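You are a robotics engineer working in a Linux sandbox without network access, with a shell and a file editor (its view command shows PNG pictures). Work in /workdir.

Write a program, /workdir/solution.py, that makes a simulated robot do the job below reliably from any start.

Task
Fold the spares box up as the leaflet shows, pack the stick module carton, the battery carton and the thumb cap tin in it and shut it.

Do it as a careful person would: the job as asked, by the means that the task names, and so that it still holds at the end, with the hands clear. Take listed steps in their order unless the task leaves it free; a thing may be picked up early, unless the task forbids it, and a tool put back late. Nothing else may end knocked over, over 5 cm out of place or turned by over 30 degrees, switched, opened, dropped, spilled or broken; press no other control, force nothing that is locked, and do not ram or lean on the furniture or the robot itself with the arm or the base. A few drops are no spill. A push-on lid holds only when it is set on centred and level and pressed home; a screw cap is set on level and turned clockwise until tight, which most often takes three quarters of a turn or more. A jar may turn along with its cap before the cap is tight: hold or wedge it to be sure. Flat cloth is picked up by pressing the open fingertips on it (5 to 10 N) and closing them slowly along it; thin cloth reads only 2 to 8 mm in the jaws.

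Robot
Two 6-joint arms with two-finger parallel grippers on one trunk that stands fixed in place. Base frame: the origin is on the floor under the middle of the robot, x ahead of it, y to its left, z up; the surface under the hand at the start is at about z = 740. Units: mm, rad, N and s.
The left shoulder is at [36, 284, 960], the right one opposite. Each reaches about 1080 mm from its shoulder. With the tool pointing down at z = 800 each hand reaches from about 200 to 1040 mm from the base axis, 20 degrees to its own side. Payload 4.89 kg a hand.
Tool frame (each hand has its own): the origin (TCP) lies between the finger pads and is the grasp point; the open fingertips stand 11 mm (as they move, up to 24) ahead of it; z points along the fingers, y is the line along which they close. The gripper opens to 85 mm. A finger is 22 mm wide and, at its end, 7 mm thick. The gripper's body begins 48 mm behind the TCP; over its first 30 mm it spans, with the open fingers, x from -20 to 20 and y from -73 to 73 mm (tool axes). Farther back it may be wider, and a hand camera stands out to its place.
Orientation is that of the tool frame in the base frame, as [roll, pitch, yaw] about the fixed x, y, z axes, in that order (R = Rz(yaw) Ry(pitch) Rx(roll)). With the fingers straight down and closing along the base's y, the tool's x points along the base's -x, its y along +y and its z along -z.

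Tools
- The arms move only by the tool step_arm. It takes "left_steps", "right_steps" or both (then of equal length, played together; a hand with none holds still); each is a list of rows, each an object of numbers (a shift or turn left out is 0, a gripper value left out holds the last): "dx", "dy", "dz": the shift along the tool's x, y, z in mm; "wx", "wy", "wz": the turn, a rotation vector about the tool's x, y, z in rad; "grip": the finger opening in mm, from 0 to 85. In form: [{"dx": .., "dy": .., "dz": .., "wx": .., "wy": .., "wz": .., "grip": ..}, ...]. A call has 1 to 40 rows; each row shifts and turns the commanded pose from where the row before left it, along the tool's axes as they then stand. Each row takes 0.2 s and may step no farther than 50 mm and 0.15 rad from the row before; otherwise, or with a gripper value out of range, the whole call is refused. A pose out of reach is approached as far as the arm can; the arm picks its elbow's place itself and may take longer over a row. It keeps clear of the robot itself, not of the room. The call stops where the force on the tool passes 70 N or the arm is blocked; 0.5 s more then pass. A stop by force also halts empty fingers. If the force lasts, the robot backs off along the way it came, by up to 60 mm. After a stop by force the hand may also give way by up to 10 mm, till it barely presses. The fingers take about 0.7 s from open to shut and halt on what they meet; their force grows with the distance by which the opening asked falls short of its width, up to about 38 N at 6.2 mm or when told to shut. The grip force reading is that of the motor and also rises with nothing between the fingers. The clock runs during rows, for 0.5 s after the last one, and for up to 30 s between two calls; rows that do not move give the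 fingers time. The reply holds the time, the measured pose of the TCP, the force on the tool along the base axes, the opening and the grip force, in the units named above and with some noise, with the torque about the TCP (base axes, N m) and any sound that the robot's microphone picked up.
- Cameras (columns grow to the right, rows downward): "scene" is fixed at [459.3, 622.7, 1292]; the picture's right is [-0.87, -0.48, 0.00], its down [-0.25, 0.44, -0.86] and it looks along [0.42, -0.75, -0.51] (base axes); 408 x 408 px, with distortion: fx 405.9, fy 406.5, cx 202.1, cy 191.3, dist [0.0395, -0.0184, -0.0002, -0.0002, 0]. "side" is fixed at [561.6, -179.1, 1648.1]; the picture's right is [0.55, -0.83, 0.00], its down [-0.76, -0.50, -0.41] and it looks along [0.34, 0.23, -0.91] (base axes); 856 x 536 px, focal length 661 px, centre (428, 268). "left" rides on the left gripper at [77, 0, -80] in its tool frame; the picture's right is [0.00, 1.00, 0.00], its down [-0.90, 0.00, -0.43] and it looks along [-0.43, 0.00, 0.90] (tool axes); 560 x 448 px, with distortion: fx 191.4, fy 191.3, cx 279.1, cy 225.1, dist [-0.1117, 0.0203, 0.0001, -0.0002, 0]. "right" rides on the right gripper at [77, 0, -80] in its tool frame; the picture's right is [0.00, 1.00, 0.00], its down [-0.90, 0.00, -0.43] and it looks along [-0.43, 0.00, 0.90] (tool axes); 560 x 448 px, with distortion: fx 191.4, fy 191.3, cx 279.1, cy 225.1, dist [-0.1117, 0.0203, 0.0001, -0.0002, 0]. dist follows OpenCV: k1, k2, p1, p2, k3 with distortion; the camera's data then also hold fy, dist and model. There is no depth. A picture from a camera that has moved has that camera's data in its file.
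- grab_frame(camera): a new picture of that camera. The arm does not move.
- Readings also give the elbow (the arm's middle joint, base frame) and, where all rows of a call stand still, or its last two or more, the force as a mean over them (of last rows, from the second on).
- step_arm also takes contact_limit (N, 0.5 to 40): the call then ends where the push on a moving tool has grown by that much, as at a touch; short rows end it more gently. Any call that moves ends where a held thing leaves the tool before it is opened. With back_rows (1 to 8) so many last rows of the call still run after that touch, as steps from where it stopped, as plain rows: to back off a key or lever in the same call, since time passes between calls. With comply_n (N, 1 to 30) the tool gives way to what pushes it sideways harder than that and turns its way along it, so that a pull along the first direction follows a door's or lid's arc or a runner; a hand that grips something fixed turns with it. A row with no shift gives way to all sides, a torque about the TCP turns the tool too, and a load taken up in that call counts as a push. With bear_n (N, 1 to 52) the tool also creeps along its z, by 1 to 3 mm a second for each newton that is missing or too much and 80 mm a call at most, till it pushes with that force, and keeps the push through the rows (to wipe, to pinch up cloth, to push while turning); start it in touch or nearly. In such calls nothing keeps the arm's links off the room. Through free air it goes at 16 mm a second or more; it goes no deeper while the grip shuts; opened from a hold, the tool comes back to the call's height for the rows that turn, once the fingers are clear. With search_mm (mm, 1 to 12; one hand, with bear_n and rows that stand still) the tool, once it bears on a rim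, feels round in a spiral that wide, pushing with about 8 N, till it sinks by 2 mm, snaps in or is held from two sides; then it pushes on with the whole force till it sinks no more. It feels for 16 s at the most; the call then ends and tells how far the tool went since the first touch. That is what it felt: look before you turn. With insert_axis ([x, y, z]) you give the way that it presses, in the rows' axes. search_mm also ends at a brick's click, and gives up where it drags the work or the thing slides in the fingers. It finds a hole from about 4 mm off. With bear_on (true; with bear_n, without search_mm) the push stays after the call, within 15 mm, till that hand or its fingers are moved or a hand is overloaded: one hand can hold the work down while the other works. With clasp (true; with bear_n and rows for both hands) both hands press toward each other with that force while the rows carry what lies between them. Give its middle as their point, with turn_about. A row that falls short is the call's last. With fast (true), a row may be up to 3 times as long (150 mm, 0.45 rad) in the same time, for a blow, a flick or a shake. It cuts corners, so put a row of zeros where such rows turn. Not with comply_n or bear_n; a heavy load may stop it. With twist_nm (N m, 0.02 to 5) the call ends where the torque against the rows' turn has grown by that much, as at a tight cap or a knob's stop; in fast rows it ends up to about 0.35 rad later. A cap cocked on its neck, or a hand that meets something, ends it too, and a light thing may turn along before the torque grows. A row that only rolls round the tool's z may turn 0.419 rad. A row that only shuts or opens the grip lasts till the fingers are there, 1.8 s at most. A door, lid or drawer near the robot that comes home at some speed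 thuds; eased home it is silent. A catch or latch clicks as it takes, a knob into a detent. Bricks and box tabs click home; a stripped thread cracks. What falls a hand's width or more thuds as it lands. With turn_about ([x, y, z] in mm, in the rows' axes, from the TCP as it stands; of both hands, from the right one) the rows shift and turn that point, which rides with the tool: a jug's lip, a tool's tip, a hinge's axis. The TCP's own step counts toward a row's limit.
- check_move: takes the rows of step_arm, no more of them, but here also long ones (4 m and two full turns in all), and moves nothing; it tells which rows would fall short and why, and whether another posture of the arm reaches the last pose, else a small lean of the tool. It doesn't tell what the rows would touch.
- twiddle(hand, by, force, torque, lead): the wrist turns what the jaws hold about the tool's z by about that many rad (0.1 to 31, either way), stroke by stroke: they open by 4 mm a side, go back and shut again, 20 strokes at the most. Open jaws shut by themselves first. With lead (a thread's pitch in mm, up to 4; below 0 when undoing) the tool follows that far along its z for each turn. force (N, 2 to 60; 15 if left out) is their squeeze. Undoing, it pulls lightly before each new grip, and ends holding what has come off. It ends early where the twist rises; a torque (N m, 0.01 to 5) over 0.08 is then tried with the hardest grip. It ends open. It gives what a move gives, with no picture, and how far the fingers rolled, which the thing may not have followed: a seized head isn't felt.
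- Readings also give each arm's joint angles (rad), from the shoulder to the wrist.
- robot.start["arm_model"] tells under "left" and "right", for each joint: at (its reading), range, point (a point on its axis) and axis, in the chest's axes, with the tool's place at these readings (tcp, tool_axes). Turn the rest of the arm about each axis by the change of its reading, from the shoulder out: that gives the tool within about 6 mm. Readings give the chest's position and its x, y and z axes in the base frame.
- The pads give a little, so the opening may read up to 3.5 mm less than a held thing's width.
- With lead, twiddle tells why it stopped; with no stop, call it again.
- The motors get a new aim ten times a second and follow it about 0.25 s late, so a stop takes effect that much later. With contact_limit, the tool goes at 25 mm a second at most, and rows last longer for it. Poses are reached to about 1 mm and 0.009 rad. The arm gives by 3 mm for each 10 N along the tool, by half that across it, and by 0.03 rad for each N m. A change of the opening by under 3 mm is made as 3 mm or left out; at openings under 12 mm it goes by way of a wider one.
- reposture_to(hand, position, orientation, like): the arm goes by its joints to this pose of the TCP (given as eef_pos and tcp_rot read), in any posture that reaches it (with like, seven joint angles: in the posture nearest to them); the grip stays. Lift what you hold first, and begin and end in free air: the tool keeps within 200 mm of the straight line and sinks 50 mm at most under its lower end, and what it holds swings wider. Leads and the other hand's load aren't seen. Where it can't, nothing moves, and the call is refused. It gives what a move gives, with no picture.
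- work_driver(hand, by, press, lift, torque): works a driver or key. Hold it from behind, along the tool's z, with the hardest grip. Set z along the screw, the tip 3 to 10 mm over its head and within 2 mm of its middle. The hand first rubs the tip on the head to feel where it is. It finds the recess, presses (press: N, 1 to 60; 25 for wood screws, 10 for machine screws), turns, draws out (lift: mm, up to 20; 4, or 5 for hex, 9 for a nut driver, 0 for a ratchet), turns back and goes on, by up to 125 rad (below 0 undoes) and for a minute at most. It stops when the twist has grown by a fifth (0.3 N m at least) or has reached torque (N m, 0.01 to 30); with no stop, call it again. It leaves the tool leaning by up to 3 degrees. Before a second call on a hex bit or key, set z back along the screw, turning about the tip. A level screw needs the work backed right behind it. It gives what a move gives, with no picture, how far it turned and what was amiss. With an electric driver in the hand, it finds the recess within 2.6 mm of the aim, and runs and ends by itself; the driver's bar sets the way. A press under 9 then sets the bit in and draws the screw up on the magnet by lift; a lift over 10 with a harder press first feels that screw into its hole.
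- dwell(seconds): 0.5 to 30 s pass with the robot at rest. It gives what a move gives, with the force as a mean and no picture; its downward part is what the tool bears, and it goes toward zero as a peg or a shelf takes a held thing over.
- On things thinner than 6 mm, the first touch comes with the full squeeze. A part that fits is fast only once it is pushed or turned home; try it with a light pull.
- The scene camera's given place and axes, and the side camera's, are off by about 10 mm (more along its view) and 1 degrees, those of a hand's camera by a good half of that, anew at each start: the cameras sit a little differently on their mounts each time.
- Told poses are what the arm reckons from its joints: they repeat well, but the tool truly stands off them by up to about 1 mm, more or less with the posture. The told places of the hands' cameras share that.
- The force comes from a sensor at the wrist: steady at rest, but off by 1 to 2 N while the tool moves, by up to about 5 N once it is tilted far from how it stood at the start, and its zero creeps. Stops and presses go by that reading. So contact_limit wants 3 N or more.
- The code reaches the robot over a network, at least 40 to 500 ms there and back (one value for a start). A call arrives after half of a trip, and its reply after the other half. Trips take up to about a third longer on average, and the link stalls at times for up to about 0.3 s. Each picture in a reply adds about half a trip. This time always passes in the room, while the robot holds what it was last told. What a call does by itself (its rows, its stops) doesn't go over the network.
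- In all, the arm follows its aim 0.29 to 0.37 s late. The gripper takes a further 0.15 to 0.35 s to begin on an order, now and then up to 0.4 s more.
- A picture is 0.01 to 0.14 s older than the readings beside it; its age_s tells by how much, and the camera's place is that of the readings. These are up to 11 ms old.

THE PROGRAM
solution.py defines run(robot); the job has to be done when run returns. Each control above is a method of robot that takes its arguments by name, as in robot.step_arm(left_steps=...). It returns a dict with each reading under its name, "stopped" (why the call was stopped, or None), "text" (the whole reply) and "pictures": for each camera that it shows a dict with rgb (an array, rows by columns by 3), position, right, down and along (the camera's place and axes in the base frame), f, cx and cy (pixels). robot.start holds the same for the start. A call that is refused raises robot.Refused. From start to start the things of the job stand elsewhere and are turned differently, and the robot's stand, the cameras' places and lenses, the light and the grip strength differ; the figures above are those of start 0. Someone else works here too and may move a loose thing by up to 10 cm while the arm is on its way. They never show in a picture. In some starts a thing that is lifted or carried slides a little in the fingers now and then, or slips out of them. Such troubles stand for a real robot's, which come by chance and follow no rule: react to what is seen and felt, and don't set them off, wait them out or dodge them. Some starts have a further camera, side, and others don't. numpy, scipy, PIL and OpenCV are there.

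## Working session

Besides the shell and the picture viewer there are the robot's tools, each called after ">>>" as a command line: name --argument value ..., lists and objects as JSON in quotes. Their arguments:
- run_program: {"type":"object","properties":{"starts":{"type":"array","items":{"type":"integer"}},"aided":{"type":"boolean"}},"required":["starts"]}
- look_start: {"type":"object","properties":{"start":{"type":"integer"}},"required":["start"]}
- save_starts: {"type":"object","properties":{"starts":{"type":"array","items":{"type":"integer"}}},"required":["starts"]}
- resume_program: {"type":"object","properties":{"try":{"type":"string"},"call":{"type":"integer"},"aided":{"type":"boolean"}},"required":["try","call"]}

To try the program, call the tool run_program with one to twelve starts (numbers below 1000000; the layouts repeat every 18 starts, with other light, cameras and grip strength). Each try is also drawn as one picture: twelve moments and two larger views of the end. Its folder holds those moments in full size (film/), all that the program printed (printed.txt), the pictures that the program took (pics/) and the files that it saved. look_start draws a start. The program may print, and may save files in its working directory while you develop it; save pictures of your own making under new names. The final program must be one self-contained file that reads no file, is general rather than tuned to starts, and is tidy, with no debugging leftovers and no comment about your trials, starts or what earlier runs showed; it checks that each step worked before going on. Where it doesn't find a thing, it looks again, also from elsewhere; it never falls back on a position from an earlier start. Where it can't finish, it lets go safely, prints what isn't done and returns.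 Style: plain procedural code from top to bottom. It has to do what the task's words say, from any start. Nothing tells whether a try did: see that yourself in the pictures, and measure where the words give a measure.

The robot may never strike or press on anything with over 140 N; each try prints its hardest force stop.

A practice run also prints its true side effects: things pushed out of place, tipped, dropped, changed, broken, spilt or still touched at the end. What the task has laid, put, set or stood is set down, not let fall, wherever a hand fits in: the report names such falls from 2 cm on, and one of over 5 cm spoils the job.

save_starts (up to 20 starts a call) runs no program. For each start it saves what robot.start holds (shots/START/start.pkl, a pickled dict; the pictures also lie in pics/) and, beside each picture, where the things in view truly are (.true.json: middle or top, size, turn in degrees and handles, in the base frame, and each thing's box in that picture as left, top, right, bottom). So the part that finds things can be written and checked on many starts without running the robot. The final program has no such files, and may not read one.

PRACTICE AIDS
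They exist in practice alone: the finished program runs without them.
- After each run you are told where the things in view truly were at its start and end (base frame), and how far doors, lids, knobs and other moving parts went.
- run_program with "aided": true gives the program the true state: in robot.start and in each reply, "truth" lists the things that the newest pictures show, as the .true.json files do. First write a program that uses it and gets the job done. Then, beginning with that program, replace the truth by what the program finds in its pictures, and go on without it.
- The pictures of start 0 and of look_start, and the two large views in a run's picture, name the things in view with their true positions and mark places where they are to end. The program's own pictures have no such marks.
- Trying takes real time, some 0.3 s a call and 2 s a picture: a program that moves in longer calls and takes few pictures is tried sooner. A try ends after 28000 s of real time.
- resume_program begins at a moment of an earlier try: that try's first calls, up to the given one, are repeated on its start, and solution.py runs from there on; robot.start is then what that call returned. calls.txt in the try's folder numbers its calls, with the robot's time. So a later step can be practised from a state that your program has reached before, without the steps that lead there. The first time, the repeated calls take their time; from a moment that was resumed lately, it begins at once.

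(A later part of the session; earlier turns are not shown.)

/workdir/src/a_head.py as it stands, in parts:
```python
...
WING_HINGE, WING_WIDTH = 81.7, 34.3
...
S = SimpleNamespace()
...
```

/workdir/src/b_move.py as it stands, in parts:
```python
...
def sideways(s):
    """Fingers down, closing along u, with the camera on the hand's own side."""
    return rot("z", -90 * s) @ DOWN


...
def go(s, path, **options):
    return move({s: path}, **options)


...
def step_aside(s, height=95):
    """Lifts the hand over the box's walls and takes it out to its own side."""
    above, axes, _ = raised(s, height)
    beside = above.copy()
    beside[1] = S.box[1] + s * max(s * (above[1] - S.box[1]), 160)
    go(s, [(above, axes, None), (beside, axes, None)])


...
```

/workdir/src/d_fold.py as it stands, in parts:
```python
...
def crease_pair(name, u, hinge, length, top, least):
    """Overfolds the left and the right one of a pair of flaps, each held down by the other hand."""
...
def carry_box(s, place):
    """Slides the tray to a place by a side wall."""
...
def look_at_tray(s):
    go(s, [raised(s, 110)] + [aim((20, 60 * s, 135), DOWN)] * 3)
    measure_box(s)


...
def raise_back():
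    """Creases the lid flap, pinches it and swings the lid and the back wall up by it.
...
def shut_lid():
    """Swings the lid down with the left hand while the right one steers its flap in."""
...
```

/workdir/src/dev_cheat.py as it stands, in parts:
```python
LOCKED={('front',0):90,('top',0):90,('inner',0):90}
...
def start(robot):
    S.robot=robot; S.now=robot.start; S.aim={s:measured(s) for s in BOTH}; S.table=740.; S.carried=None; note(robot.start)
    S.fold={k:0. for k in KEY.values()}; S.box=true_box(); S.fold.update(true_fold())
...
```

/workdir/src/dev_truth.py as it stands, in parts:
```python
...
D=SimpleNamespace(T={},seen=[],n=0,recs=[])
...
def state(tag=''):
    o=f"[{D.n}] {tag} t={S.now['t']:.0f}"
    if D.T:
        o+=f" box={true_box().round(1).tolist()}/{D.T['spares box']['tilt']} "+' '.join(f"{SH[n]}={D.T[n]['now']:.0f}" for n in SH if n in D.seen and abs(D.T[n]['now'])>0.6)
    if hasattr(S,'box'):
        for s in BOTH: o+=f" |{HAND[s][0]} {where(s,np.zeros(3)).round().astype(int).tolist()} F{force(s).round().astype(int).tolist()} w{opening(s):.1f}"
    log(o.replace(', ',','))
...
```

>>> resume_program --try "046_start2" --call 141 --aided true

```text
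start 2: the program ran to its end; ended at 344 s after 21 calls; force stops 0; side effects: none; picture: runs/047_start2/film.png
truly, at the start (base frame, mm): spares box middle [746.0, 30.0, 741.0], turned -118.0 degrees; stick module carton middle [922.0, 202.0, 750.0], turned -79.0 degrees; spares box inside top [748.0, 29.0, 743.0], turned -118.0 degrees; battery carton middle [1002.0, 161.0, 749.0], turned -62.0 degrees; thumb cap tin middle [1005.0, -153.0, 750.0], turned -72.0 degrees; spares box right back ear middle [769.0, -104.0, 741.0], turned to 0.0 degrees (shut 90.0, open 0.0); spares box right side middle [696.0, -66.0, 741.0], turned to 0.0 degrees (shut 90.0, open 0.0); spares box right lid wing middle [846.0, -133.0, 741.0], turned to 0.0 degrees (shut 90.0, open 0.0); polishing cloth middle [883.0, -466.0, 762.0], its own corners [[820.0, -409.0, 746.0], [797.0, -496.0, 743.0], [939.0, -435.0, 745.0], [926.0, -403.0, 748.0]], 26% lying open; spares box right front ear middle [620.0, -26.0, 741.0], turned to -0.0 degrees (shut 90.0, open 0.0); spares box left front ear middle [721.0, 165.0, 741.0], turned to -0.0 degrees (shut 90.0, open 0.0); spares box inner wall middle [629.0, 91.0, 741.0], turned to -0.0 degrees (shut 90.0, open 0.0); spares box wall top middle [650.0, 80.0, 741.0], turned to -0.0 degrees (shut 90.0, open 0.0); blue lead middle [808.0, 414.0, 742.0]; spares box front wall middle [672.0, 68.0, 741.0], turned to -0.0 degrees (shut 90.0, open 0.0); spares box back wall middle [820.0, -9.0, 741.0], turned to -0.0 degrees (shut 90.0, open 0.0)
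truly, at the end (base frame, mm): spares box middle [686.0, 30.0, 742.0], turned -90.0 degrees; stick module carton middle [922.0, 202.0, 750.0], turned -79.0 degrees; spares box inside top [688.0, 30.0, 743.0], turned -90.0 degrees; battery carton middle [1002.0, 161.0, 749.0], turned -62.0 degrees; thumb cap tin middle [1005.0, -153.0, 750.0], turned -72.0 degrees; spares box right back ear middle [745.0, -32.0, 762.0], turned to 87.6 degrees (shut 90.0, open 0.0); spares box left side middle [686.0, 117.0, 763.0], turned to 89.7 degrees (shut 90.0, open 0.0); spares box left front ear middle [628.0, 90.0, 763.0], turned to 89.5 degrees (shut 90.0, open 0.0); spares box right side middle [685.0, -56.0, 763.0], turned to 91.3 degrees (shut 90.0, open 0.0); spares box back wall middle [769.0, 30.0, 742.0], turned to -0.1 degrees (shut 90.0, open 0.0); spares box right front ear middle [627.0, -29.0, 762.0], turned to 89.6 degrees (shut 90.0, open 0.0); spares box wall top middle [627.0, 30.0, 784.0], turned to 93.5 degrees (shut 90.0, open 0.0); spares box left back ear middle [745.0, 92.0, 763.0], turned to 87.4 degrees (shut 90.0, open 0.0); spares box front wall middle [624.0, 30.0, 763.0], turned to 89.3 degrees (shut 90.0, open 0.0); spares box right lid wing middle [849.0, -69.0, 742.0], turned to 0.0 degrees (shut 90.0, open 0.0); spares box inner wall middle [631.0, 30.0, 763.0], turned to 85.5 degrees (shut 90.0, open 0.0)
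truly, parts that move: spares box right back ear turns from 90 (shut) to 0 (open) degrees: 0 at the start, -68.3 to 150.8 on the way, 87.6 at the end; spares box right side turns from 90 (shut) to 0 (open) degrees: 0 at the start, -0.1 to 157.6 on the way, 91.3 at the end; spares box right lid wing turns from 90 (shut) to 0 (open) degrees: 0 at the start, 0 to 0 on the way, 0 at the end; spares box right front ear turns from 90 (shut) to 0 (open) degrees: -0 at the start, -68.4 to 153.6 on the way, 89.6 at the end; spares box left front ear turns from 90 (shut) to 0 (open) degrees: -0 at the start, -69.1 to 154.4 on the way, 89.5 at the end; spares box inner wall turns from 90 (shut) to 0 (open) degrees: -0 at the start, -0 to 110.9 on the way, 85.5 at the end; spares box wall top turns from 90 (shut) to 0 (open) degrees: -0 at the start, -0 to 94.7 on the way, 93.5 at the end; spares box front wall turns from 90 (shut) to 0 (open) degrees: -0 at the start, -1.8 to 91.2 on the way, 89.3 at the end
True
```

```bash
cd /workdir && ./L | cut -c1-260
```

```text
   [3] > stopped in row 40 (left hand): the held thing left the tool; the commanded pose is now the measured one
   [4] > stopped in row 9 (left hand): the held thing left the tool; the commanded pose is now the measured one
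[6] pinch_front[1]->True t=314 box=[638.4,29.4,-1.6]/0 Ls=89 Rs=92 Lfe=90 Rfe=90 Lbe=88 Rbe=88 fw=90 wt=69 iw=111 |l [-58,45,35] F[3,1,3] w9.2 |r [17,-48,13] F[-3,2,51] w86.5
   [7] > stopped in row 3 (right hand): the held thing left the tool; the commanded pose is now the measured one
[10] slide_box[1] t=322 box=[688.0,30.2,-0.0]/0 Ls=89 Rs=92 Lfe=90 Rfe=90 Lbe=88 Rbe=88 fw=90 wt=69 iw=111 |l [-58,45,36] F[0,0,2] w9.2 |r [-34,-161,110] F[1,0,-1] w75.9
   [14] > heard: click, click
[19] press_tabs_home[-1]->True t=340 box=[685.6,29.8,-0.2]/0 Ls=90 Rs=91 Lfe=90 Rfe=90 Lbe=87 Rbe=88 fw=89 wt=94 iw=86 |l [-59,160,110] F[0,0,0] w30.0 |r [-63,-160,110] F[0,0,0] w0.0
[21] measure_box[-1] t=344 box=[685.6,29.8,-0.2]/0 Ls=90 Rs=91 Lfe=90 Rfe=90 Lbe=87 Rbe=88 fw=89 wt=94 iw=86 |l [-58,160,110] F[1,0,0] w30.0 |r [56,-75,148] F[1,1,-1] w0.0
```

```bash
cd /workdir; tail -2 runs/047_start2/calls.txt; cat > src/dev_r.py <<'E'
def run(robot):
    start(robot); work=np.array([635,30,0.]); S.fold.update(LOCKED)
    carry_box(-1,work); step_aside(-1)
    crease_pair('wing',172,WING_HINGE,WING_WIDTH,160,85)
    raise_back(); look_at_tray(-1)
    go(1,[(np.array([740,S.box[1]+280,950.]),sideways(1),0)])
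    carry_box(-1,np.array([712,work[1]-10,90.])); shut_lid(); look_at_tray(-1); state('end')
E
./mk a_head b_move d_fold dev_truth dev_cheat dev_r
```

```text
161 344.1 s step_arm
162 344.2 s grab_frame
```

>>> resume_program --try "047_start2" --call 162 --aided true

```text
start 2: the program ran to its end; ended at 566 s after 109 calls; force stops 0; side effects: none; picture: runs/048_start2/film.png
truly, at the start (base frame, mm): spares box middle [746.0, 30.0, 741.0], turned -118.0 degrees; stick module carton middle [922.0, 202.0, 750.0], turned -79.0 degrees; spares box inside top [748.0, 29.0, 743.0], turned -118.0 degrees; battery carton middle [1002.0, 161.0, 749.0], turned -62.0 degrees; thumb cap tin middle [1005.0, -153.0, 750.0], turned -72.0 degrees; spares box right back ear middle [769.0, -104.0, 741.0], turned to 0.0 degrees (shut 90.0, open 0.0); spares box right side middle [696.0, -66.0, 741.0], turned to 0.0 degrees (shut 90.0, open 0.0); spares box right lid wing middle [846.0, -133.0, 741.0], turned to 0.0 degrees (shut 90.0, open 0.0); polishing cloth middle [883.0, -466.0, 762.0], its own corners [[820.0, -409.0, 746.0], [797.0, -496.0, 743.0], [939.0, -435.0, 745.0], [926.0, -403.0, 748.0]], 26% lying open; spares box right front ear middle [620.0, -26.0, 741.0], turned to -0.0 degrees (shut 90.0, open 0.0); spares box left front ear middle [721.0, 165.0, 741.0], turned to -0.0 degrees (shut 90.0, open 0.0); spares box inner wall middle [629.0, 91.0, 741.0], turned to -0.0 degrees (shut 90.0, open 0.0); spares box wall top middle [650.0, 80.0, 741.0], turned to -0.0 degrees (shut 90.0, open 0.0); blue lead middle [808.0, 414.0, 742.0]; spares box front wall middle [672.0, 68.0, 741.0], turned to -0.0 degrees (shut 90.0, open 0.0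); spares box back wall middle [820.0, -9.0, 741.0], turned to -0.0 degrees (shut 90.0, open 0.0)
truly, at the end (base frame, mm): spares box middle [714.0, 27.0, 741.0], turned 0.0 degrees; stick module carton middle [922.0, 202.0, 750.0], turned -79.0 degrees; spares box inside top [714.0, 28.0, 743.0], turned 0.0 degrees; battery carton middle [1002.0, 161.0, 749.0], turned -62.0 degrees; thumb cap tin middle [1005.0, -153.0, 750.0], turned -72.0 degrees; spares box lid flap middle [713.0, 99.0, 898.0], turned to 51.9 degrees (shut 90.0, open 0.0); spares box right lid wing middle [793.0, 99.0, 834.0], turned to 97.7 degrees (shut 90.0, open 0.0); spares box lid middle [713.0, 114.0, 832.0], turned to 40.6 degrees (shut 90.0, open 0.0); spares box right side middle [800.0, 27.0, 763.0], turned to 90.5 degrees (shut 90.0, open 0.0); spares box right back ear middle [775.0, 86.0, 763.0], turned to 87.7 degrees (shut 90.0, open 0.0); spares box wall top middle [714.0, -32.0, 784.0], turned to 92.3 degrees (shut 90.0, open 0.0); spares box inner wall middle [714.0, -28.0, 763.0], turned to 86.8 degrees (shut 90.0, open 0.0); spares box left lid wing middle [634.0, 98.0, 834.0], turned to 100.1 degrees (shut 90.0, open 0.0); spares box front wall middle [714.0, -35.0, 763.0], turned to 89.3 degrees (shut 90.0, open 0.0); spares box back wall middle [713.0, 102.0, 758.0], turned to 50.9 degrees (shut 90.0, open 0.0); spares box left back ear middle [651.0, 85.0, 763.0], turned to 87.6 degrees (shut 90.0, open 0.0)
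truly, parts that move: spares box right back ear turns from 90 (shut) to 0 (open) degrees: 0 at the start, 0 to 90.1 on the way, 87.7 at the end; spares box right side turns from 90 (shut) to 0 (open) degrees: 0 at the start, 0 to 92.1 on the way, 90.5 at the end; spares box right lid wing turns from 90 (shut) to 0 (open) degrees: 0 at the start, 0 to 172 on the way, 97.7 at the end; spares box right front ear turns from 90 (shut) to 0 (open) degrees: -0 at the start, -0 to -0 on the way, -0 at the end; spares box left front ear turns from 90 (shut) to 0 (open) degrees: -0 at the start, -0 to 89.6 on the way, 89.5 at the end; spares box inner wall turns from 90 (shut) to 0 (open) degrees: -0 at the start, -0 to 110.9 on the way, 86.8 at the end; spares box wall top turns from 90 (shut) to 0 (open) degrees: -0 at the start, -0 to 94.7 on the way, 92.3 at the end; spares box front wall turns from 90 (shut) to 0 (open) degrees: -0 at the start, -0 to 90.6 on the way, 89.3 at the end
```

```bash
cd /workdir && ./L | sed 's/[LR]fe=[0-9]* //g; s/[LR]be=[0-9]* //g;s/box=//' | cut -c1-230
```

```text
[2] grip_side[-1] t=348 [686.0,30.6,-0.5]/1 Ls=90 Rs=91 fw=89 wt=94 iw=86 |l [-58,160,110] F[1,0,0] w30.0 |r [-15,-85,53] F[0,1,0] w2.8
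[3] slide_box[-1] t=350 [636.2,30.6,-0.4]/1 Ls=90 Rs=91 fw=89 wt=94 iw=86 |l [-7,160,110] F[0,0,0] w30.0 |r [-15,-86,53] F[0,0,0] w2.8
[7] measure_box[-1] t=355 [636.0,30.4,-0.2]/0 Ls=90 Rs=91 fw=89 wt=94 iw=86 |l [-9,160,110] F[0,-1,0] w30.0 |r [19,-60,158] F[0,1,-1] w24.1
[12] measure_box[1] t=368 [636.1,30.3,-0.0]/0 Ls=90 Rs=91 wt=94 iw=86 |l [193,75,150] F[0,0,0] w30.0 |r [164,-51,29] F[1,-1,35] w0.0
[21] lift_flap[1]->(np.float64(1.1829325853205788),np.floa t=381 [636.3,30.3,-0.3]/0 Ls=90 Rs=91 wt=94 iw=86 Lw=14 |l [172,82,38] F[0,0,0] w85.1 |r [164,-51,29] F[1,-2,35] w0.0
[28] measure_box[1] t=396 [636.3,30.3,-0.3]/0 Ls=90 Rs=91 wt=93 iw=86 Lw=100 |l [192,76,148] F[0,0,0] w30.5 |r [164,-50,29] F[1,-1,35] w0.0
[35] measure_box[-1] t=412 [634.6,30.6,-0.4]/0 Ls=90 Rs=91 wt=93 iw=86 Lw=100 |l [166,51,28] F[1,1,35] w0.0 |r [194,-75,148] F[0,1,0] w0.0
[43] lift_flap[-1]->(np.float64(1.8989939871159507),np.floa t=424 [634.6,30.6,-0.4]/0 Ls=90 Rs=91 wt=93 iw=86 Lw=100 Rw=14 |l [166,51,28] F[1,2,35] w0.0 |r [173,-82,38] F[0,1,0] w84.8
[50] measure_box[-1] t=439 [634.6,30.6,-0.4]/0 Ls=90 Rs=91 wt=93 iw=86 Lw=100 Rw=100 |l [166,51,28] F[1,2,35] w0.0 |r [194,-75,148] F[0,1,-1] w30.0
[57] measure_box[1] t=455 [633.1,30.3,-0.0]/0 Ls=90 Rs=91 wt=93 iw=86 Lw=100 Rw=100 |l [197,74,148] F[0,0,0] w0.0 |r [136,-46,29] F[0,-2,35] w0.0
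[65] lift_flap[1]->(np.float64(0.07647000181471952),np.flo t=469 [631.8,28.6,0.6]/0 Ls=90 Rs=91 wt=93 iw=86 Lw=100 Rw=100 tk=16 |l [217,30,38] F[0,0,0] w85.1 |r [135,-45,29] F[-2,-1,36] w0.0
[73] grip_side[-1] t=486 [633.2,30.3,0.2]/0 Rs=91 fw=89 wt=93 iw=86 Lw=100 Rw=100 tk=89 |l [218,29,43] F[-1,-1,3] w3.1 |r [-15,-86,52] F[1,2,-1] w2.8
[83] measure_box[-1] t=509 [633.7,30.1,0.1]/0 Rs=91 fw=89 wt=93 iw=86 bw=36 Lw=100 Rw=98 tk=50 |l [73,160,210] F[-2,-1,3] w44.8 |r [19,-60,158] F[0,1,-1] w24.1
[85] measure_box[-1] t=510 [633.7,30.1,0.1]/0 Rs=91 fw=89 wt=93 iw=86 bw=36 Lw=100 Rw=98 tk=50 |l [73,160,210] F[-2,-1,2] w44.8 |r [20,-60,158] F[0,0,-1] w24.1
[88] grip_side[-1] t=516 [633.6,30.6,-0.4]/0 Ls=90 Rs=91 fw=89 wt=93 iw=86 bw=36 Lw=100 Rw=98 |l [109,280,210] F[1,0,-1] w0.0 |r [-15,-86,52] F[0,0,0] w2.8
[89] slide_box[-1] t=522 [712.4,19.0,89.8]/0 Ls=90 Rs=90 fw=89 wt=93 iw=86 bw=36 Rw=98 tk=50 |l [290,-30,210] F[0,-1,-1] w0.0 |r [-15,-87,52] F[1,1,-1] w2.8
[93] measure_box[-1] t=527 [712.4,18.3,90.5]/0 Rs=90 fw=89 wt=93 iw=86 bw=36 Lw=100 Rw=98 tk=50 |l [292,-32,210] F[0,0,0] w0.0 |r [21,-60,158] F[0,0,-1] w24.1
[107] shut_lid[] t=563 [713.7,26.7,90.3]/0 Ls=90 Rs=90 fw=89 wt=92 iw=87 lid=41 Lw=100 Rw=98 tk=52 |l [195,-1,194] F[0,0,0] w0.0 |r [-77,0,86] F[0,0,0] w0.0
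[109] measure_box[-1] t=566 [713.7,26.6,90.4]/0 Rs=90 fw=89 wt=92 iw=87 bw=51 lid=41 Lw=100 Rw=98 tk=52 |l [187,1,194] F[0,0,0] w0.0 |r [12,-58,158] F[0,0,0] w0.0
[109] end t=566 [713.7,26.6,90.4]/0 Rs=90 fw=89 wt=92 iw=87 bw=51 lid=41 Lw=100 Rw=98 tk=52 |l [187,1,194] F[0,0,0] w0.0 |r [12,-58,158] F[0,0,0] w0.0
```

View /workdir/runs/048_start2/film.png

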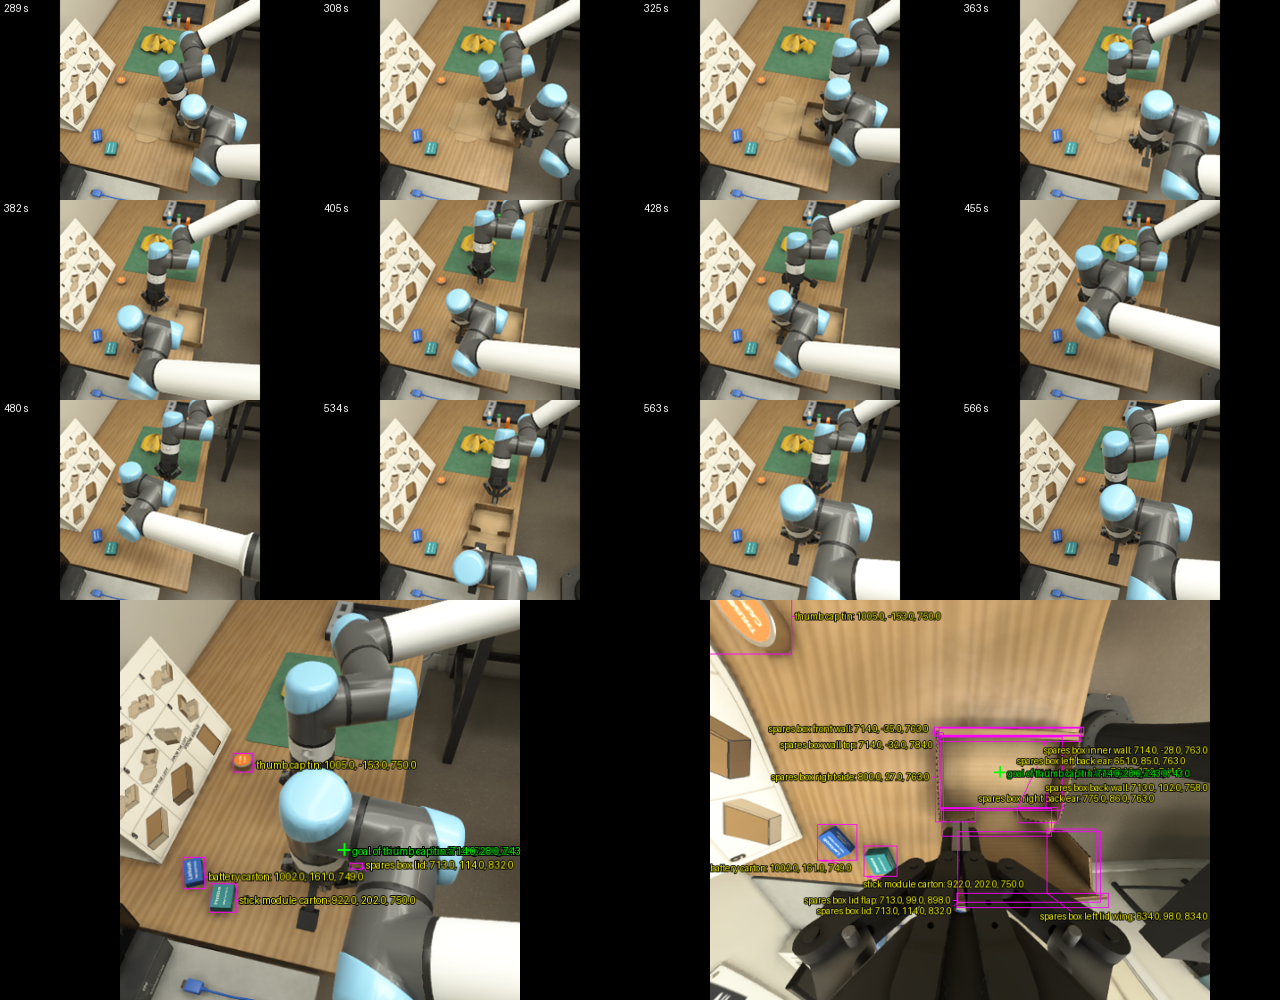

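```bash
cd /workdir && cat p4_ok.py; cat runs/045*/log.txt | sed 's/[LR]fe=[0-9]* //g; s/[LR]be=[0-9]* //g;s/box=//' | cut -c1-220; sed -n 253,271p runs/048_start2/calls.txt
```

```text
def raise2(s,v=30):
    def P(b,w,back=0,du=0):
        t=b*.85; R=rot('y',-t)@rot('x',-s*10*min(b/20,1))@SIDEWAYS(s)
        p=lidpt(b,0,112.3+min(b,10)*.15,0)+(18+back)*E2(t+90)
        return tip((p[0]+du,s*v,p[1]),R,w,(0,0,ext(w)))
    go(s,[P(0,40,0,-15),P(0,20,0,-6),P(0,12,0,-2)],speed=25); go(s,[P(0,0)]); rest(s,2); state('pinched')
    release(-s); away(-s); shot('side'); frame(); grab(-s)
    go(s,[P(b,0) for b in (10,25,40,55,70,82,91,98)],speed=60); state('top')
    call('dwell',seconds=4)
    go(s,[P(b,0) for b in (85,72,60)],speed=80); rest(s,1,45); state('open'); go(s,[P(60,45,50)]); go(s,[up(s,210)]); shot('side'); state('rest')
def BACK(ln): return rot('y',ln)@rot('z',180)@DOWN
def top2(s,u=-63,v=0):
    off=(-4,0,ext(0)); R=rot('y',-30)@DOWN
    go(s,[up(s,110,0),tip((u-10,v,85),R,0,off),tip((u-1,v,49),R,0,off)]); rest(s,2); f0=force(s)
    go(s,[tip((u+1.2,v,39),R,0,off)],speed=25); rest(s,2); state('held'); print(at(s,off),force(s)-f0)
def close(s):
    off=(-11,0,ext(0)); offB=(-11,0,ext(0))
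    A=lambda p,ln=28: tip((p[0],0,p[1]),BACK(ln),0,off)
    def ON(b,phi,r,ln=28):
        p=lidpt(b,180-b-phi,r,1.25+11*abs(sd(phi-ln))); return tip((p[0],0,p[1]),BACK(ln),0,(0,0,ext(0)))
    Bp=lambda u,z,ln=0: tip((u,0,z),rot('y',-ln)@DOWN,0,offB)
    go(s,[A((200,190)),A((195,130)),A((180,95))]); shot('side'); state('behind')
    go(s,[A(lidpt(a,5,99)) for a in (48,62,75,88)],speed=60); shot('side'); state('b90')
    go(s,[A(lidpt(89,l,r)) for l,r in ((12,96),(25,88),(35,80),(46,72))],speed=40); shot('side'); state('l 46')
    for phi,r in ((34,64),(27,60),(21,58)):
        go(s,[ON(87,phi,r)],speed=40); shot('side'); state(f'phi {phi}')
    call('dwell',seconds=3)
    go(-s,[Bp(-63,51,30),Bp(-72,50,22),Bp(-80,47.5)],speed=40); shot('side'); state('B off')
    for u,phi in ((-76,20),(-70,19),(-64,20),(-57,22),(-50,23)):
        move(left=[ON(86,phi,58)],right=[Bp(u,47.5)],speed=20); shot('side'); state(f'u {u}')
    shot('scene')
    for phi in (17,12,7):
        go(s,[ON(86,phi,55)],speed=20); shot('side'); state(f'phi {phi}')
    go(-s,[Bp(-62,50),Bp(-95,70,15)],speed=40); shot('side'); state('B off')
    shift(s,(0,0,20),speed=30); shot('side'); state('A off')
    go(s,[ON(87,20,85,5)])
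    for phi in (4,0,-4):
        go(s,[ON(87,phi,85,5)],speed=20); shot('side'); state(f'phi {phi}')
    call('dwell',seconds=4); shift(s,(0,0,15),speed=20); shot('side'); state('A off'); shift(s,(40,0,80)); shift(-s,(-40,0,60)); call('dwell',seconds=20); shot('side','scene'); state('end')
[1] s t=592 (712, -1, 741) 90/0 bw=44 fw=89 iw=93 Ls=89 tk=49 Rw=89 Rs=89 wt=86 | l [281.6 -26.  210.3] F=[-0.2  0.2 -0.5] w=0.0 | r [-56.8 -44.6 109.2] F=[-0.3  0.7  0.3] w=30.4
[5] held t=602 (712, -1, 741) 90/0 bw=44 fw=90 iw=93 Ls=89 tk=49 Rw=89 Rs=89 wt=86 | l [281.6 -25.7 210.6] F=[-0.   0.3 -0.3] w=0.0 | r [-78.   -0.5  62.7] F=[-2.5  3.  12.9] w=0.0
[-62.71547183  -0.49703314  44.56274383] [-2.10956864  2.49193101 12.3       ]
[8] behind t=606 (712, -1, 741) 90/0 fw=90 iw=93 Lw=89 Ls=89 tk=49 Rw=89 Rs=89 wt=86 | l [200.9   0.4 111.1] F=[-0.6  1.  -1.5] w=0.0 | r [-78.2  -0.3  62.7] F=[-2.3  2.9 12.9] w=0.0
[10] b90 t=609 (712, -1, 742) 90/1 bw=87 fw=90 iw=93 Lw=89 Ls=89 lid=6 tk=48 Rw=89 Rs=89 wt=86 | l [ 80.3   0.7 158.5] F=[ 0.5  0.6 -1.8] w=0.0 | r [-78.3  -0.4  62.7] F=[-2.3  2.2 12.5] w=0.0
[12] l 46 t=613 (712, -1, 741) 90/0 bw=91 fw=90 iw=93 Lw=89 lid=43 tk=48 Rw=89 Rs=89 wt=86 | l [ 33.8   0.5 112.2] F=[ 0.6  0.3 -0.1] w=0.0 | r [-78.3  -0.5  62.6] F=[-2.9  2.  12.7] w=0.0
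[14] phi 34 t=615 (712, -1, 742) 90/0 bw=91 fw=90 iw=93 Lw=89 Ls=89 lid=54 tk=48 Rw=89 wt=86 | l [ 23.2   1.2 102.7] F=[ 1.3  0.9 -0.8] w=0.0 | r [-78.3  -0.5  62.6] F=[-2.8  1.8 12.2] w=0.0
[16] phi 27 t=617 (712, -1, 741) 90/0 bw=91 fw=90 iw=93 Lw=89 Ls=89 lid=60 tk=48 Rw=89 wt=86 | l [22.6  1.1 94.7] F=[-0.5  0.3  0.9] w=0.0 | r [-78.2  -0.6  62.6] F=[-2.4  1.8 12.5] w=0.0
[18] phi 21 t=618 (712, -1, 741) 90/0 bw=90 fw=89 iw=93 Lw=89 Ls=89 lid=65 tk=48 Rw=89 wt=86 | l [21.7  1.  90. ] F=[0.2 1.4 3.1] w=0.0 | r [-78.4  -0.6  62.6] F=[-2.5  1.5 12.5] w=0.0
[21] B off t=625 (712, -1, 741) 90/0 bw=91 fw=89 iw=93 Lw=89 Ls=89 lid=66 tk=47 Rw=89 wt=86 | l [21.9  0.6 88.9] F=[-0.6  0.4  0.5] w=0.0 | r [-91.5  -0.4  71.1] F=[-0.3 -0.2 -0.3] w=0.0
[23] u -76 t=627 (712, -1, 741) 90/0 bw=91 fw=89 iw=93 Lw=89 Ls=89 lid=67 tk=47 Rw=89 wt=86 | l [22.   0.7 88.6] F=[-0.6  0.3  0.9] w=0.0 | r [-87.8  -0.1  70.6] F=[-0.7  0.2  0. ] w=0.0
[25] u -70 t=629 (712, -1, 741) 90/0 bw=90 fw=89 iw=93 Lw=89 Ls=89 lid=66 tk=54 Rw=89 wt=86 | l [23.1  0.6 89.3] F=[2.2 1.5 3.7] w=0.0 | r [-83.1  -0.9  70.6] F=[-3.2 -0.4  0.4] w=0.0
[27] u -64 t=631 (712, -1, 741) 90/0 bw=90 fw=89 iw=93 Lw=89 Ls=89 lid=64 tk=67 Rw=89 wt=86 | l [24.   0.6 90.9] F=[4.4 2.4 7. ] w=0.0 | r [-77.7  -0.7  70.2] F=[-4.7 -1.4  0.6] w=0.0
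[29] u -57 t=632 (712, -1, 741) 90/0 bw=89 fw=89 iw=93 Lw=89 Ls=89 lid=63 tk=82 Rw=89 wt=86 | l [25.3  0.4 92.3] F=[3.9 1.9 4.8] w=0.0 | r [-70.2  -0.2  70.4] F=[-5.6 -0.5 -0.1] w=0.0
[31] u -50 t=634 (713, -1, 741) 90/0 bw=89 fw=89 iw=93 Lw=89 Ls=89 lid=63 tk=96 Rw=89 wt=86 | l [24.9  0.4 92. ] F=[3.  1.3 4.1] w=0.0 | r [-63.3  -0.3  70.1] F=[-5.3  0.2 -0.1] w=0.0
[34] phi 17 t=636 (713, -1, 741) 90/0 bw=88 fw=89 iw=93 Lw=89 Ls=89 lid=71 tk=97 Rw=89 wt=86 | l [25.4  0.6 87.2] F=[1.6 1.3 4.9] w=0.0 | r [-62.9  -0.5  70.3] F=[-3.9 -0.2  0. ] w=0.0
[36] phi 12 t=638 (713, -1, 741) 90/0 bw=87 fw=89 iw=93 Lw=89 Ls=89 lid=78 tk=95 Rw=89 wt=86 | l [24.3  0.4 81.7] F=[2.2 0.7 3.2] w=0.0 | r [-62.8  -0.5  70.9] F=[-3.9 -0.5 -0.3] w=0.0
[38] phi 7 t=640 (713, -1, 741) 90/0 bw=88 fw=89 iw=93 Lw=89 Ls=89 lid=82 tk=93 Rw=89 wt=86 | l [23.   0.4 79. ] F=[2.6 1.4 4.7] w=0.0 | r [-62.5  -0.5  70.8] F=[-3.4 -0.3 -0.2] w=0.0
[40] B off t=643 (712, -2, 741) 90/0 bw=86 fw=89 iw=93 Lw=89 Ls=89 lid=85 tk=91 Rw=89 wt=86 | l [22.2  0.8 78.1] F=[0.9 0.3 1.2] w=0.0 | r [-111.6   -0.4   89.7] F=[-0.4  0.3  0.7] w=0.0
[42] A off t=645 (712, -2, 741) 90/0 bw=86 fw=89 iw=93 Lw=89 Ls=89 lid=85 tk=91 Rw=89 wt=86 | l [22.   1.  96.4] F=[-0.8  0.7 -1.6] w=0.0 | r [-111.7   -0.5   89.5] F=[-0.5  0.4  0.6] w=0.0
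[45] phi 4 t=650 (712, -3, 741) 90/0 bw=87 fw=89 iw=93 Lw=88 Ls=89 lid=89 tk=90 Rw=89 Rs=89 wt=86 | l [-18.5   1.2  75.8] F=[ 0.3 -0.4  1.3] w=0.0 | r [-112.1   -0.3   89.7] F=[-1.   0.2  0.3] w=0.0
[47] phi 0 t=651 (712, -3, 741) 90/0 bw=87 fw=89 iw=93 Lw=88 Ls=89 lid=92 tk=87 Rw=88 Rs=89 wt=86 | l [-19.    1.6  70.6] F=[-0.7  0.4  1.9] w=0.0 | r [-112.1   -0.2   89.7] F=[-0.9  0.3  0.3] w=0.0
[49] phi -4 t=653 (712, -3, 741) 90/0 bw=87 fw=89 iw=93 Lw=88 Ls=90 lid=96 tk=84 Rw=88 Rs=90 wt=86 | l [-19.    1.2  66.3] F=[-0.2  1.2  3.4] w=0.0 | r [-112.1   -0.2   89.8] F=[-0.8  0.1  0.3] w=0.0
[52] A off t=660 (712, -3, 741) 90/0 bw=87 fw=89 iw=93 Lw=88 Ls=90 lid=96 tk=84 Rw=88 Rs=90 wt=86 | l [-18.7   1.3  79.4] F=[-0.1  0.2 -0.6] w=0.0 | r [-112.1   -0.3   89.7] F=[-0.8  0.2  0.3] w=0.0
[57] end t=685 (712, -3, 741) 90/0 bw=87 fw=89 iw=93 Lw=88 Ls=90 lid=96 tk=84 Rw=88 wt=86 | l [ 21.3   0.6 159.1] F=[-0.5  0.1 -0.6] w=0.0 | r [-152.2   -0.3  149.5] F=[ 0.  -0.2  0. ] w=0.0
253 524.8 s step_arm
254 526.7 s step_arm
255 526.7 s grab_frame
256 529.6 s step_arm
257 531.2 s step_arm
258 534.2 s step_arm
259 537.7 s step_arm
260 541.5 s step_arm
261 545.1 s dwell
262 547.3 s step_arm
263 550.6 s step_arm
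264 552.6 s step_arm
265 554.1 s step_arm
266 557.1 s step_arm
267 560.1 s step_arm
268 561.4 s step_arm
269 563.2 s step_arm
270 565.5 s step_arm
271 565.5 s grab_frame
```

```bash
cd /workdir && cat >> src/dev_truth.py <<'E'
D.split=False
_move=move
def move(paths,*a,**k):
    if not D.split or k.get('bear_n'): return _move(paths,*a,**k)
    n=max(len(p) for p in paths.values())
    for i in range(n):
        r=_move({s:[p[min(i,len(p)-1)]] for s,p in paths.items()},*a,**k); state('.')
        if r!='done': return r
    return r
E
cat > src/dev_r.py <<'E'
def run(robot):
    start(robot); S.fold.update({('back',0):36,('lid',0):0}); D.split=True
    shut_lid()
E
./mk a_head b_move d_fold dev_truth dev_cheat dev_r
cat > L4 <<'E'
#!/bin/bash
/workdir/L | sed 's/[LR]fe=[0-9]* //g; s/[LR]be=[0-9]* //g;s/box=//; s/[LR]s=[0-9]* //g; s/fw=[0-9]* //;s/iw=[0-9]* //;s/wt=[0-9]* //; s/ w0.0//g; s/ t=[0-9]*//' | cut -c1-200
E
chmod +x L4
```

```text
(no output)
```

>>> resume_program --try "048_start2" --call 255 --aided true

```text
start 2: the program ran to its end; ended at 587 s after 48 calls; force stops 0; side effects: none; picture: runs/049_start2/film.png
truly, at the start (base frame, mm): spares box middle [746.0, 30.0, 741.0], turned -118.0 degrees; stick module carton middle [922.0, 202.0, 750.0], turned -79.0 degrees; spares box inside top [748.0, 29.0, 743.0], turned -118.0 degrees; battery carton middle [1002.0, 161.0, 749.0], turned -62.0 degrees; thumb cap tin middle [1005.0, -153.0, 750.0], turned -72.0 degrees; spares box right back ear middle [769.0, -104.0, 741.0], turned to 0.0 degrees (shut 90.0, open 0.0); spares box right side middle [696.0, -66.0, 741.0], turned to 0.0 degrees (shut 90.0, open 0.0); spares box right lid wing middle [846.0, -133.0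, 741.0], turned to 0.0 degrees (shut 90.0, open 0.0); polishing cloth middle [883.0, -466.0, 762.0], its own corners [[820.0, -409.0, 746.0], [797.0, -496.0, 743.0], [939.0, -435.0, 745.0], [926.0, -403.0, 748.0]], 26% lying open; spares box right front ear middle [620.0, -26.0, 741.0], turned to -0.0 degrees (shut 90.0, open 0.0); spares box left front ear middle [721.0, 165.0, 741.0], turned to -0.0 degrees (shut 90.0, open 0.0); spares box inner wall middle [629.0, 91.0, 741.0], turned to -0.0 degrees (shut 90.0, open 0.0); spares box wall top middle [650.0, 80.0, 741.0], turned to -0.0 degrees (shut 90.0, open 0.0); blue lead middle [808.0, 414.0, 742.0]; spares box front wall middle [672.0, 68.0, 741.0], turned to -0.0 degrees (shut 90.0, open 0.0); spares box back wall middle [820.0, -9.0, 741.0], turned to -0.0 degrees (shut 90.0, open 0.0)
truly, at the end (base frame, mm): spares box middle [714.0, 27.0, 741.0], turned 0.0 degrees; stick module carton middle [922.0, 202.0, 750.0], turned -79.0 degrees; spares box inside top [714.0, 29.0, 743.0], turned 0.0 degrees; battery carton middle [1002.0, 161.0, 749.0], turned -62.0 degrees; thumb cap tin middle [1005.0, -153.0, 750.0], turned -72.0 degrees; spares box wall top middle [714.0, -31.0, 784.0], turned to 92.7 degrees (shut 90.0, open 0.0); spares box front wall middle [714.0, -34.0, 763.0], turned to 89.3 degrees (shut 90.0, open 0.0); spares box inner wall middle [714.0, -27.0, 763.0], turned to 86.4 degrees (shut 90.0, open 0.0); spares box lid flap middle [714.0, 96.0, 898.0], turned to 50.0 degrees (shut 90.0, open 0.0); spares box left side middle [627.0, 27.0, 763.0], turned to 89.6 degrees (shut 90.0, open 0.0); spares box right side middle [800.0, 28.0, 763.0], turned to 90.5 degrees (shut 90.0, open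 0.0); spares box lid middle [714.0, 113.0, 832.0], turned to 41.9 degrees (shut 90.0, open 0.0); spares box left back ear middle [652.0, 86.0, 763.0], turned to 87.6 degrees (shut 90.0, open 0.0); spares box right back ear middle [776.0, 87.0, 763.0], turned to 87.7 degrees (shut 90.0, open 0.0); spares box left lid wing middle [635.0, 97.0, 833.0], turned to 100.1 degrees (shut 90.0, open 0.0); spares box back wall middle [714.0, 103.0, 758.0], turned to 51.2 degrees (shut 90.0, open 0.0)
truly, parts that move: spares box right back ear turns from 90 (shut) to 0 (open) degrees: 0 at the start, 0 to 90.1 on the way, 87.7 at the end; spares box right side turns from 90 (shut) to 0 (open) degrees: 0 at the start, 0 to 91.3 on the way, 90.5 at the end; spares box right lid wing turns from 90 (shut) to 0 (open) degrees: 0 at the start, 0 to 172 on the way, 97.7 at the end; spares box right front ear turns from 90 (shut) to 0 (open) degrees: -0 at the start, -0 to -0 on the way, -0 at the end; spares box left front ear turns from 90 (shut) to 0 (open) degrees: -0 at the start, -0 to -0 on the way, -0 at the end; spares box inner wall turns from 90 (shut) to 0 (open) degrees: -0 at the start, -0 to 86.4 on the way, 86.4 at the end; spares box wall top turns from 90 (shut) to 0 (open) degrees: -0 at the start, -0 to 93.5 on the way, 92.7 at the end; spares box front wall turns from 90 (shut) to 0 (open) degrees: -0 at the start, -0 to 90.6 on the way, 89.3 at the end
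```

```bash
cd /workdir && ./L4
```

```text
[1] . [712.4,18.3,90.5]/0 bw=36 Lw=100 Rw=98 tk=50 |l [292,-32,210] F[0,0,0] |r [21,-60,158] F[0,0,-1]
[2] . [712.4,18.4,90.4]/0 bw=36 Rw=98 tk=50 |l [292,-32,210] F[0,0,0] |r [-104,1,102] F[0,0,0]
[3] . [712.4,18.4,90.4]/0 bw=36 Rw=98 tk=50 |l [292,-32,210] F[0,0,0] |r [-78,1,66] F[-1,0,1]
[4] . [713.2,19.0,90.0]/0 bw=36 Rw=98 tk=50 |l [292,-31,210] F[0,0,0] |r [-77,0,64] F[-3,4,18]
[5] . [713.2,19.0,90.0]/0 bw=36 Rw=98 tk=50 |l [292,-31,210] F[0,0,0] |r [-77,0,64] F[-2,4,18]
[6] . [713.2,19.0,90.0]/0 bw=36 Rw=98 tk=50 |l [292,-31,210] F[0,0,0] |r [-77,0,64] F[-3,4,18]
[7] . [713.2,19.0,90.0]/0 bw=36 Rw=98 tk=50 |l [292,-31,210] F[0,-1,-1] |r [-77,0,64] F[-2,4,18]
[8] . [713.4,19.4,90.4]/0 bw=36 Lw=100 tk=50 |l [230,0,206] F[0,-1,0] |r [-77,-1,64] F[-2,2,18]
[9] . [713.4,19.4,90.4]/0 Lw=100 Rw=98 tk=50 |l [220,0,121] F[1,0,0] |r [-77,-1,64] F[-3,4,19]
[10] . [713.4,19.4,90.4]/0 bw=36 Lw=100 Rw=98 tk=50 |l [204,0,86] F[1,0,0] |r [-77,-1,64] F[-2,3,18]
[11] . [713.4,19.4,90.4]/0 bw=51 lid=2 Lw=100 Rw=98 tk=50 |l [172,0,128] F[0,0,0] |r [-77,-1,64] F[-3,3,18]
[12] . [713.4,19.4,90.4]/1 bw=62 lid=4 Lw=100 Rw=98 tk=50 |l [144,1,146] F[1,0,0] |r [-77,-1,64] F[-2,2,18]
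[13] . [713.4,19.4,90.4]/1 bw=73 lid=6 Lw=100 Rw=98 tk=50 |l [113,0,156] F[2,0,0] |r [-77,-1,64] F[-2,2,18]
[14] . [713.6,19.4,90.4]/1 bw=86 lid=7 Lw=100 Rw=98 tk=50 |l [80,1,159] F[1,-1,1] |r [-77,-1,64] F[-2,2,18]
[15] . [713.6,19.4,90.4]/0 bw=91 lid=10 Lw=100 Rw=98 tk=50 |l [67,1,154] F[2,0,1] |r [-77,-1,64] F[-2,2,17]
[16] . [713.6,19.4,90.4]/0 bw=91 lid=22 Lw=100 Rw=98 tk=50 |l [50,1,142] F[2,-1,1] |r [-77,-1,64] F[-2,2,18]
[17] . [713.6,19.4,90.4]/0 bw=91 lid=33 Lw=100 Rw=98 tk=50 |l [40,1,128] F[2,0,2] |r [-77,-1,64] F[-2,2,18]
[18] . [713.7,19.3,90.5]/0 bw=91 lid=44 Lw=100 Rw=98 tk=50 |l [34,1,113] F[1,0,2] |r [-77,-1,64] F[-2,1,18]
[19] . [713.6,19.4,90.4]/1 bw=91 lid=55 Lw=100 Rw=98 tk=50 |l [24,1,104] F[3,-1,2] |r [-77,-1,64] F[-3,2,18]
[20] . [713.6,19.4,90.4]/0 bw=91 lid=61 Lw=100 Rw=98 tk=50 |l [22,1,94] F[0,0,2] |r [-77,-1,64] F[-2,1,18]
[21] . [713.6,19.4,90.4]/0 bw=90 lid=65 Lw=100 Rw=98 tk=49 |l [22,1,91] F[0,0,6] |r [-77,-1,64] F[-3,1,17]
[23] . [713.6,19.6,90.4]/0 bw=90 lid=68 Lw=100 Rw=98 tk=47 |l [23,1,89] F[0,0,2] |r [-83,1,65] F[0,-1,0]
[24] . [713.6,19.6,90.4]/0 bw=90 lid=68 Lw=100 Rw=98 tk=47 |l [23,1,89] F[0,0,2] |r [-90,1,67] F[0,0,0]
[25] . [713.6,19.6,90.4]/0 bw=90 lid=68 Lw=100 Rw=98 tk=47 |l [23,1,89] F[0,0,2] |r [-90,1,70] F[1,0,0]
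[26] . [713.6,19.6,90.4]/0 bw=91 lid=68 Lw=100 Rw=98 tk=47 |l [23,1,89] F[0,-1,3] |r [-86,0,70] F[0,0,-1]
[27] . [713.8,19.5,90.2]/0 bw=90 lid=68 Lw=100 Rw=98 tk=55 |l [24,1,89] F[5,1,7] |r [-82,0,69] F[-4,-1,0]
[28] . [714.1,19.5,90.2]/0 bw=90 lid=65 Lw=100 Rw=98 tk=69 |l [24,0,91] F[5,2,8] |r [-75,1,69] F[-5,0,0]
[29] . [714.8,21.0,90.0]/0 bw=91 lid=63 Lw=100 Rw=98 tk=78 |l [26,0,92] F[6,-1,8] |r [-71,0,69] F[-7,0,-1]
[30] . [714.3,28.8,90.2]/0 bw=91 lid=67 Lw=100 Rw=98 tk=81 |l [27,0,92] F[7,0,5] |r [-63,0,69] F[-7,0,0]
[31] . [714.1,29.3,90.1]/0 bw=91 lid=67 Lw=100 Rw=98 tk=81 |l [26,0,91] F[6,0,5] |r [-63,0,69] F[-7,0,-1]
[32] . [714.1,30.7,89.9]/0 bw=90 lid=72 Lw=100 Rw=98 tk=82 |l [26,0,87] F[3,0,7] |r [-61,0,70] F[-3,0,0]
[33] . [714.1,30.7,89.9]/0 bw=91 lid=72 Lw=100 Rw=98 tk=82 |l [26,0,87] F[6,2,16] |r [-61,0,70] F[-3,-1,0]
[34] . [714.1,30.7,89.9]/0 bw=91 lid=72 Lw=100 Rw=98 tk=82 |l [26,0,87] F[9,5,22] |r [-61,0,70] F[-3,-2,-1]
[35] . [714.1,30.7,89.9]/0 bw=91 lid=72 Lw=100 Rw=98 tk=82 |l [25,0,87] F[8,4,22] |r [-61,0,70] F[-3,-2,-1]
[36] . [714.1,34.3,90.1]/0 bw=89 lid=73 Lw=100 Rw=98 tk=75 |l [24,0,90] F[1,-1,1] |r [-60,1,70] F[-1,0,0]
[37] . [714.3,34.6,90.4]/0 bw=89 lid=73 Lw=100 Rw=98 tk=50 |l [23,0,91] F[1,-1,2] |r [-90,1,70] F[1,-1,-1]
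[38] . [714.3,34.6,90.4]/0 bw=89 lid=73 Lw=100 Rw=98 tk=50 |l [23,0,91] F[1,-1,1] |r [-90,0,67] F[0,-1,1]
[39] . [714.3,34.6,90.4]/0 bw=89 lid=73 Lw=100 Rw=98 tk=50 |l [24,0,91] F[1,-1,2] |r [-78,1,66] F[0,0,0]
[40] . [714.3,34.6,90.4]/0 bw=89 lid=73 Lw=100 Rw=98 tk=50 |l [23,0,91] F[1,-1,1] |r [-76,0,56] F[0,-1,0]
[41] . [714.1,27.3,90.1]/0 bw=87 lid=63 Lw=100 Rw=98 tk=50 |l [24,0,103] F[0,-1,0] |r [-76,0,56] F[-1,-1,0]
[42] . [714.1,27.3,90.1]/0 bw=80 lid=57 Lw=100 Rw=98 tk=50 |l [35,0,121] F[1,-1,0] |r [-76,0,56] F[0,-1,1]
[43] . [714.2,27.4,90.2]/0 bw=51 lid=42 Lw=100 Rw=98 tk=50 |l [123,1,145] F[0,0,0] |r [-76,0,56] F[0,-1,0]
[44] . [714.2,27.4,90.2]/0 bw=51 lid=42 Lw=100 Rw=98 tk=50 |l [123,0,145] F[0,0,0] |r [-76,0,86] F[0,0,0]
[45] . [714.2,27.4,90.2]/0 bw=51 lid=42 Lw=100 Rw=98 tk=50 |l [123,0,145] F[0,0,0] |r [-77,0,87] F[0,-1,0]
[46] . [714.2,27.4,90.2]/0 bw=51 lid=42 Lw=100 Rw=98 tk=50 |l [123,0,145] F[0,0,0] |r [-77,0,87] F[0,0,0]
[47] . [714.2,27.4,90.2]/0 lid=42 Lw=100 Rw=98 tk=50 |l [174,0,186] F[0,-1,-1] |r [-77,0,87] F[0,0,1]
[48] . [714.2,27.4,90.2]/0 lid=42 Lw=100 Rw=98 tk=50 |l [195,0,193] F[0,0,0] |r [-77,0,87] F[0,0,1]
[48] shut_lid[] [714.2,27.4,90.2]/0 lid=42 Lw=100 Rw=98 tk=50 |l [195,0,193] F[0,0,0] |r [-77,0,87] F[0,0,1]
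```

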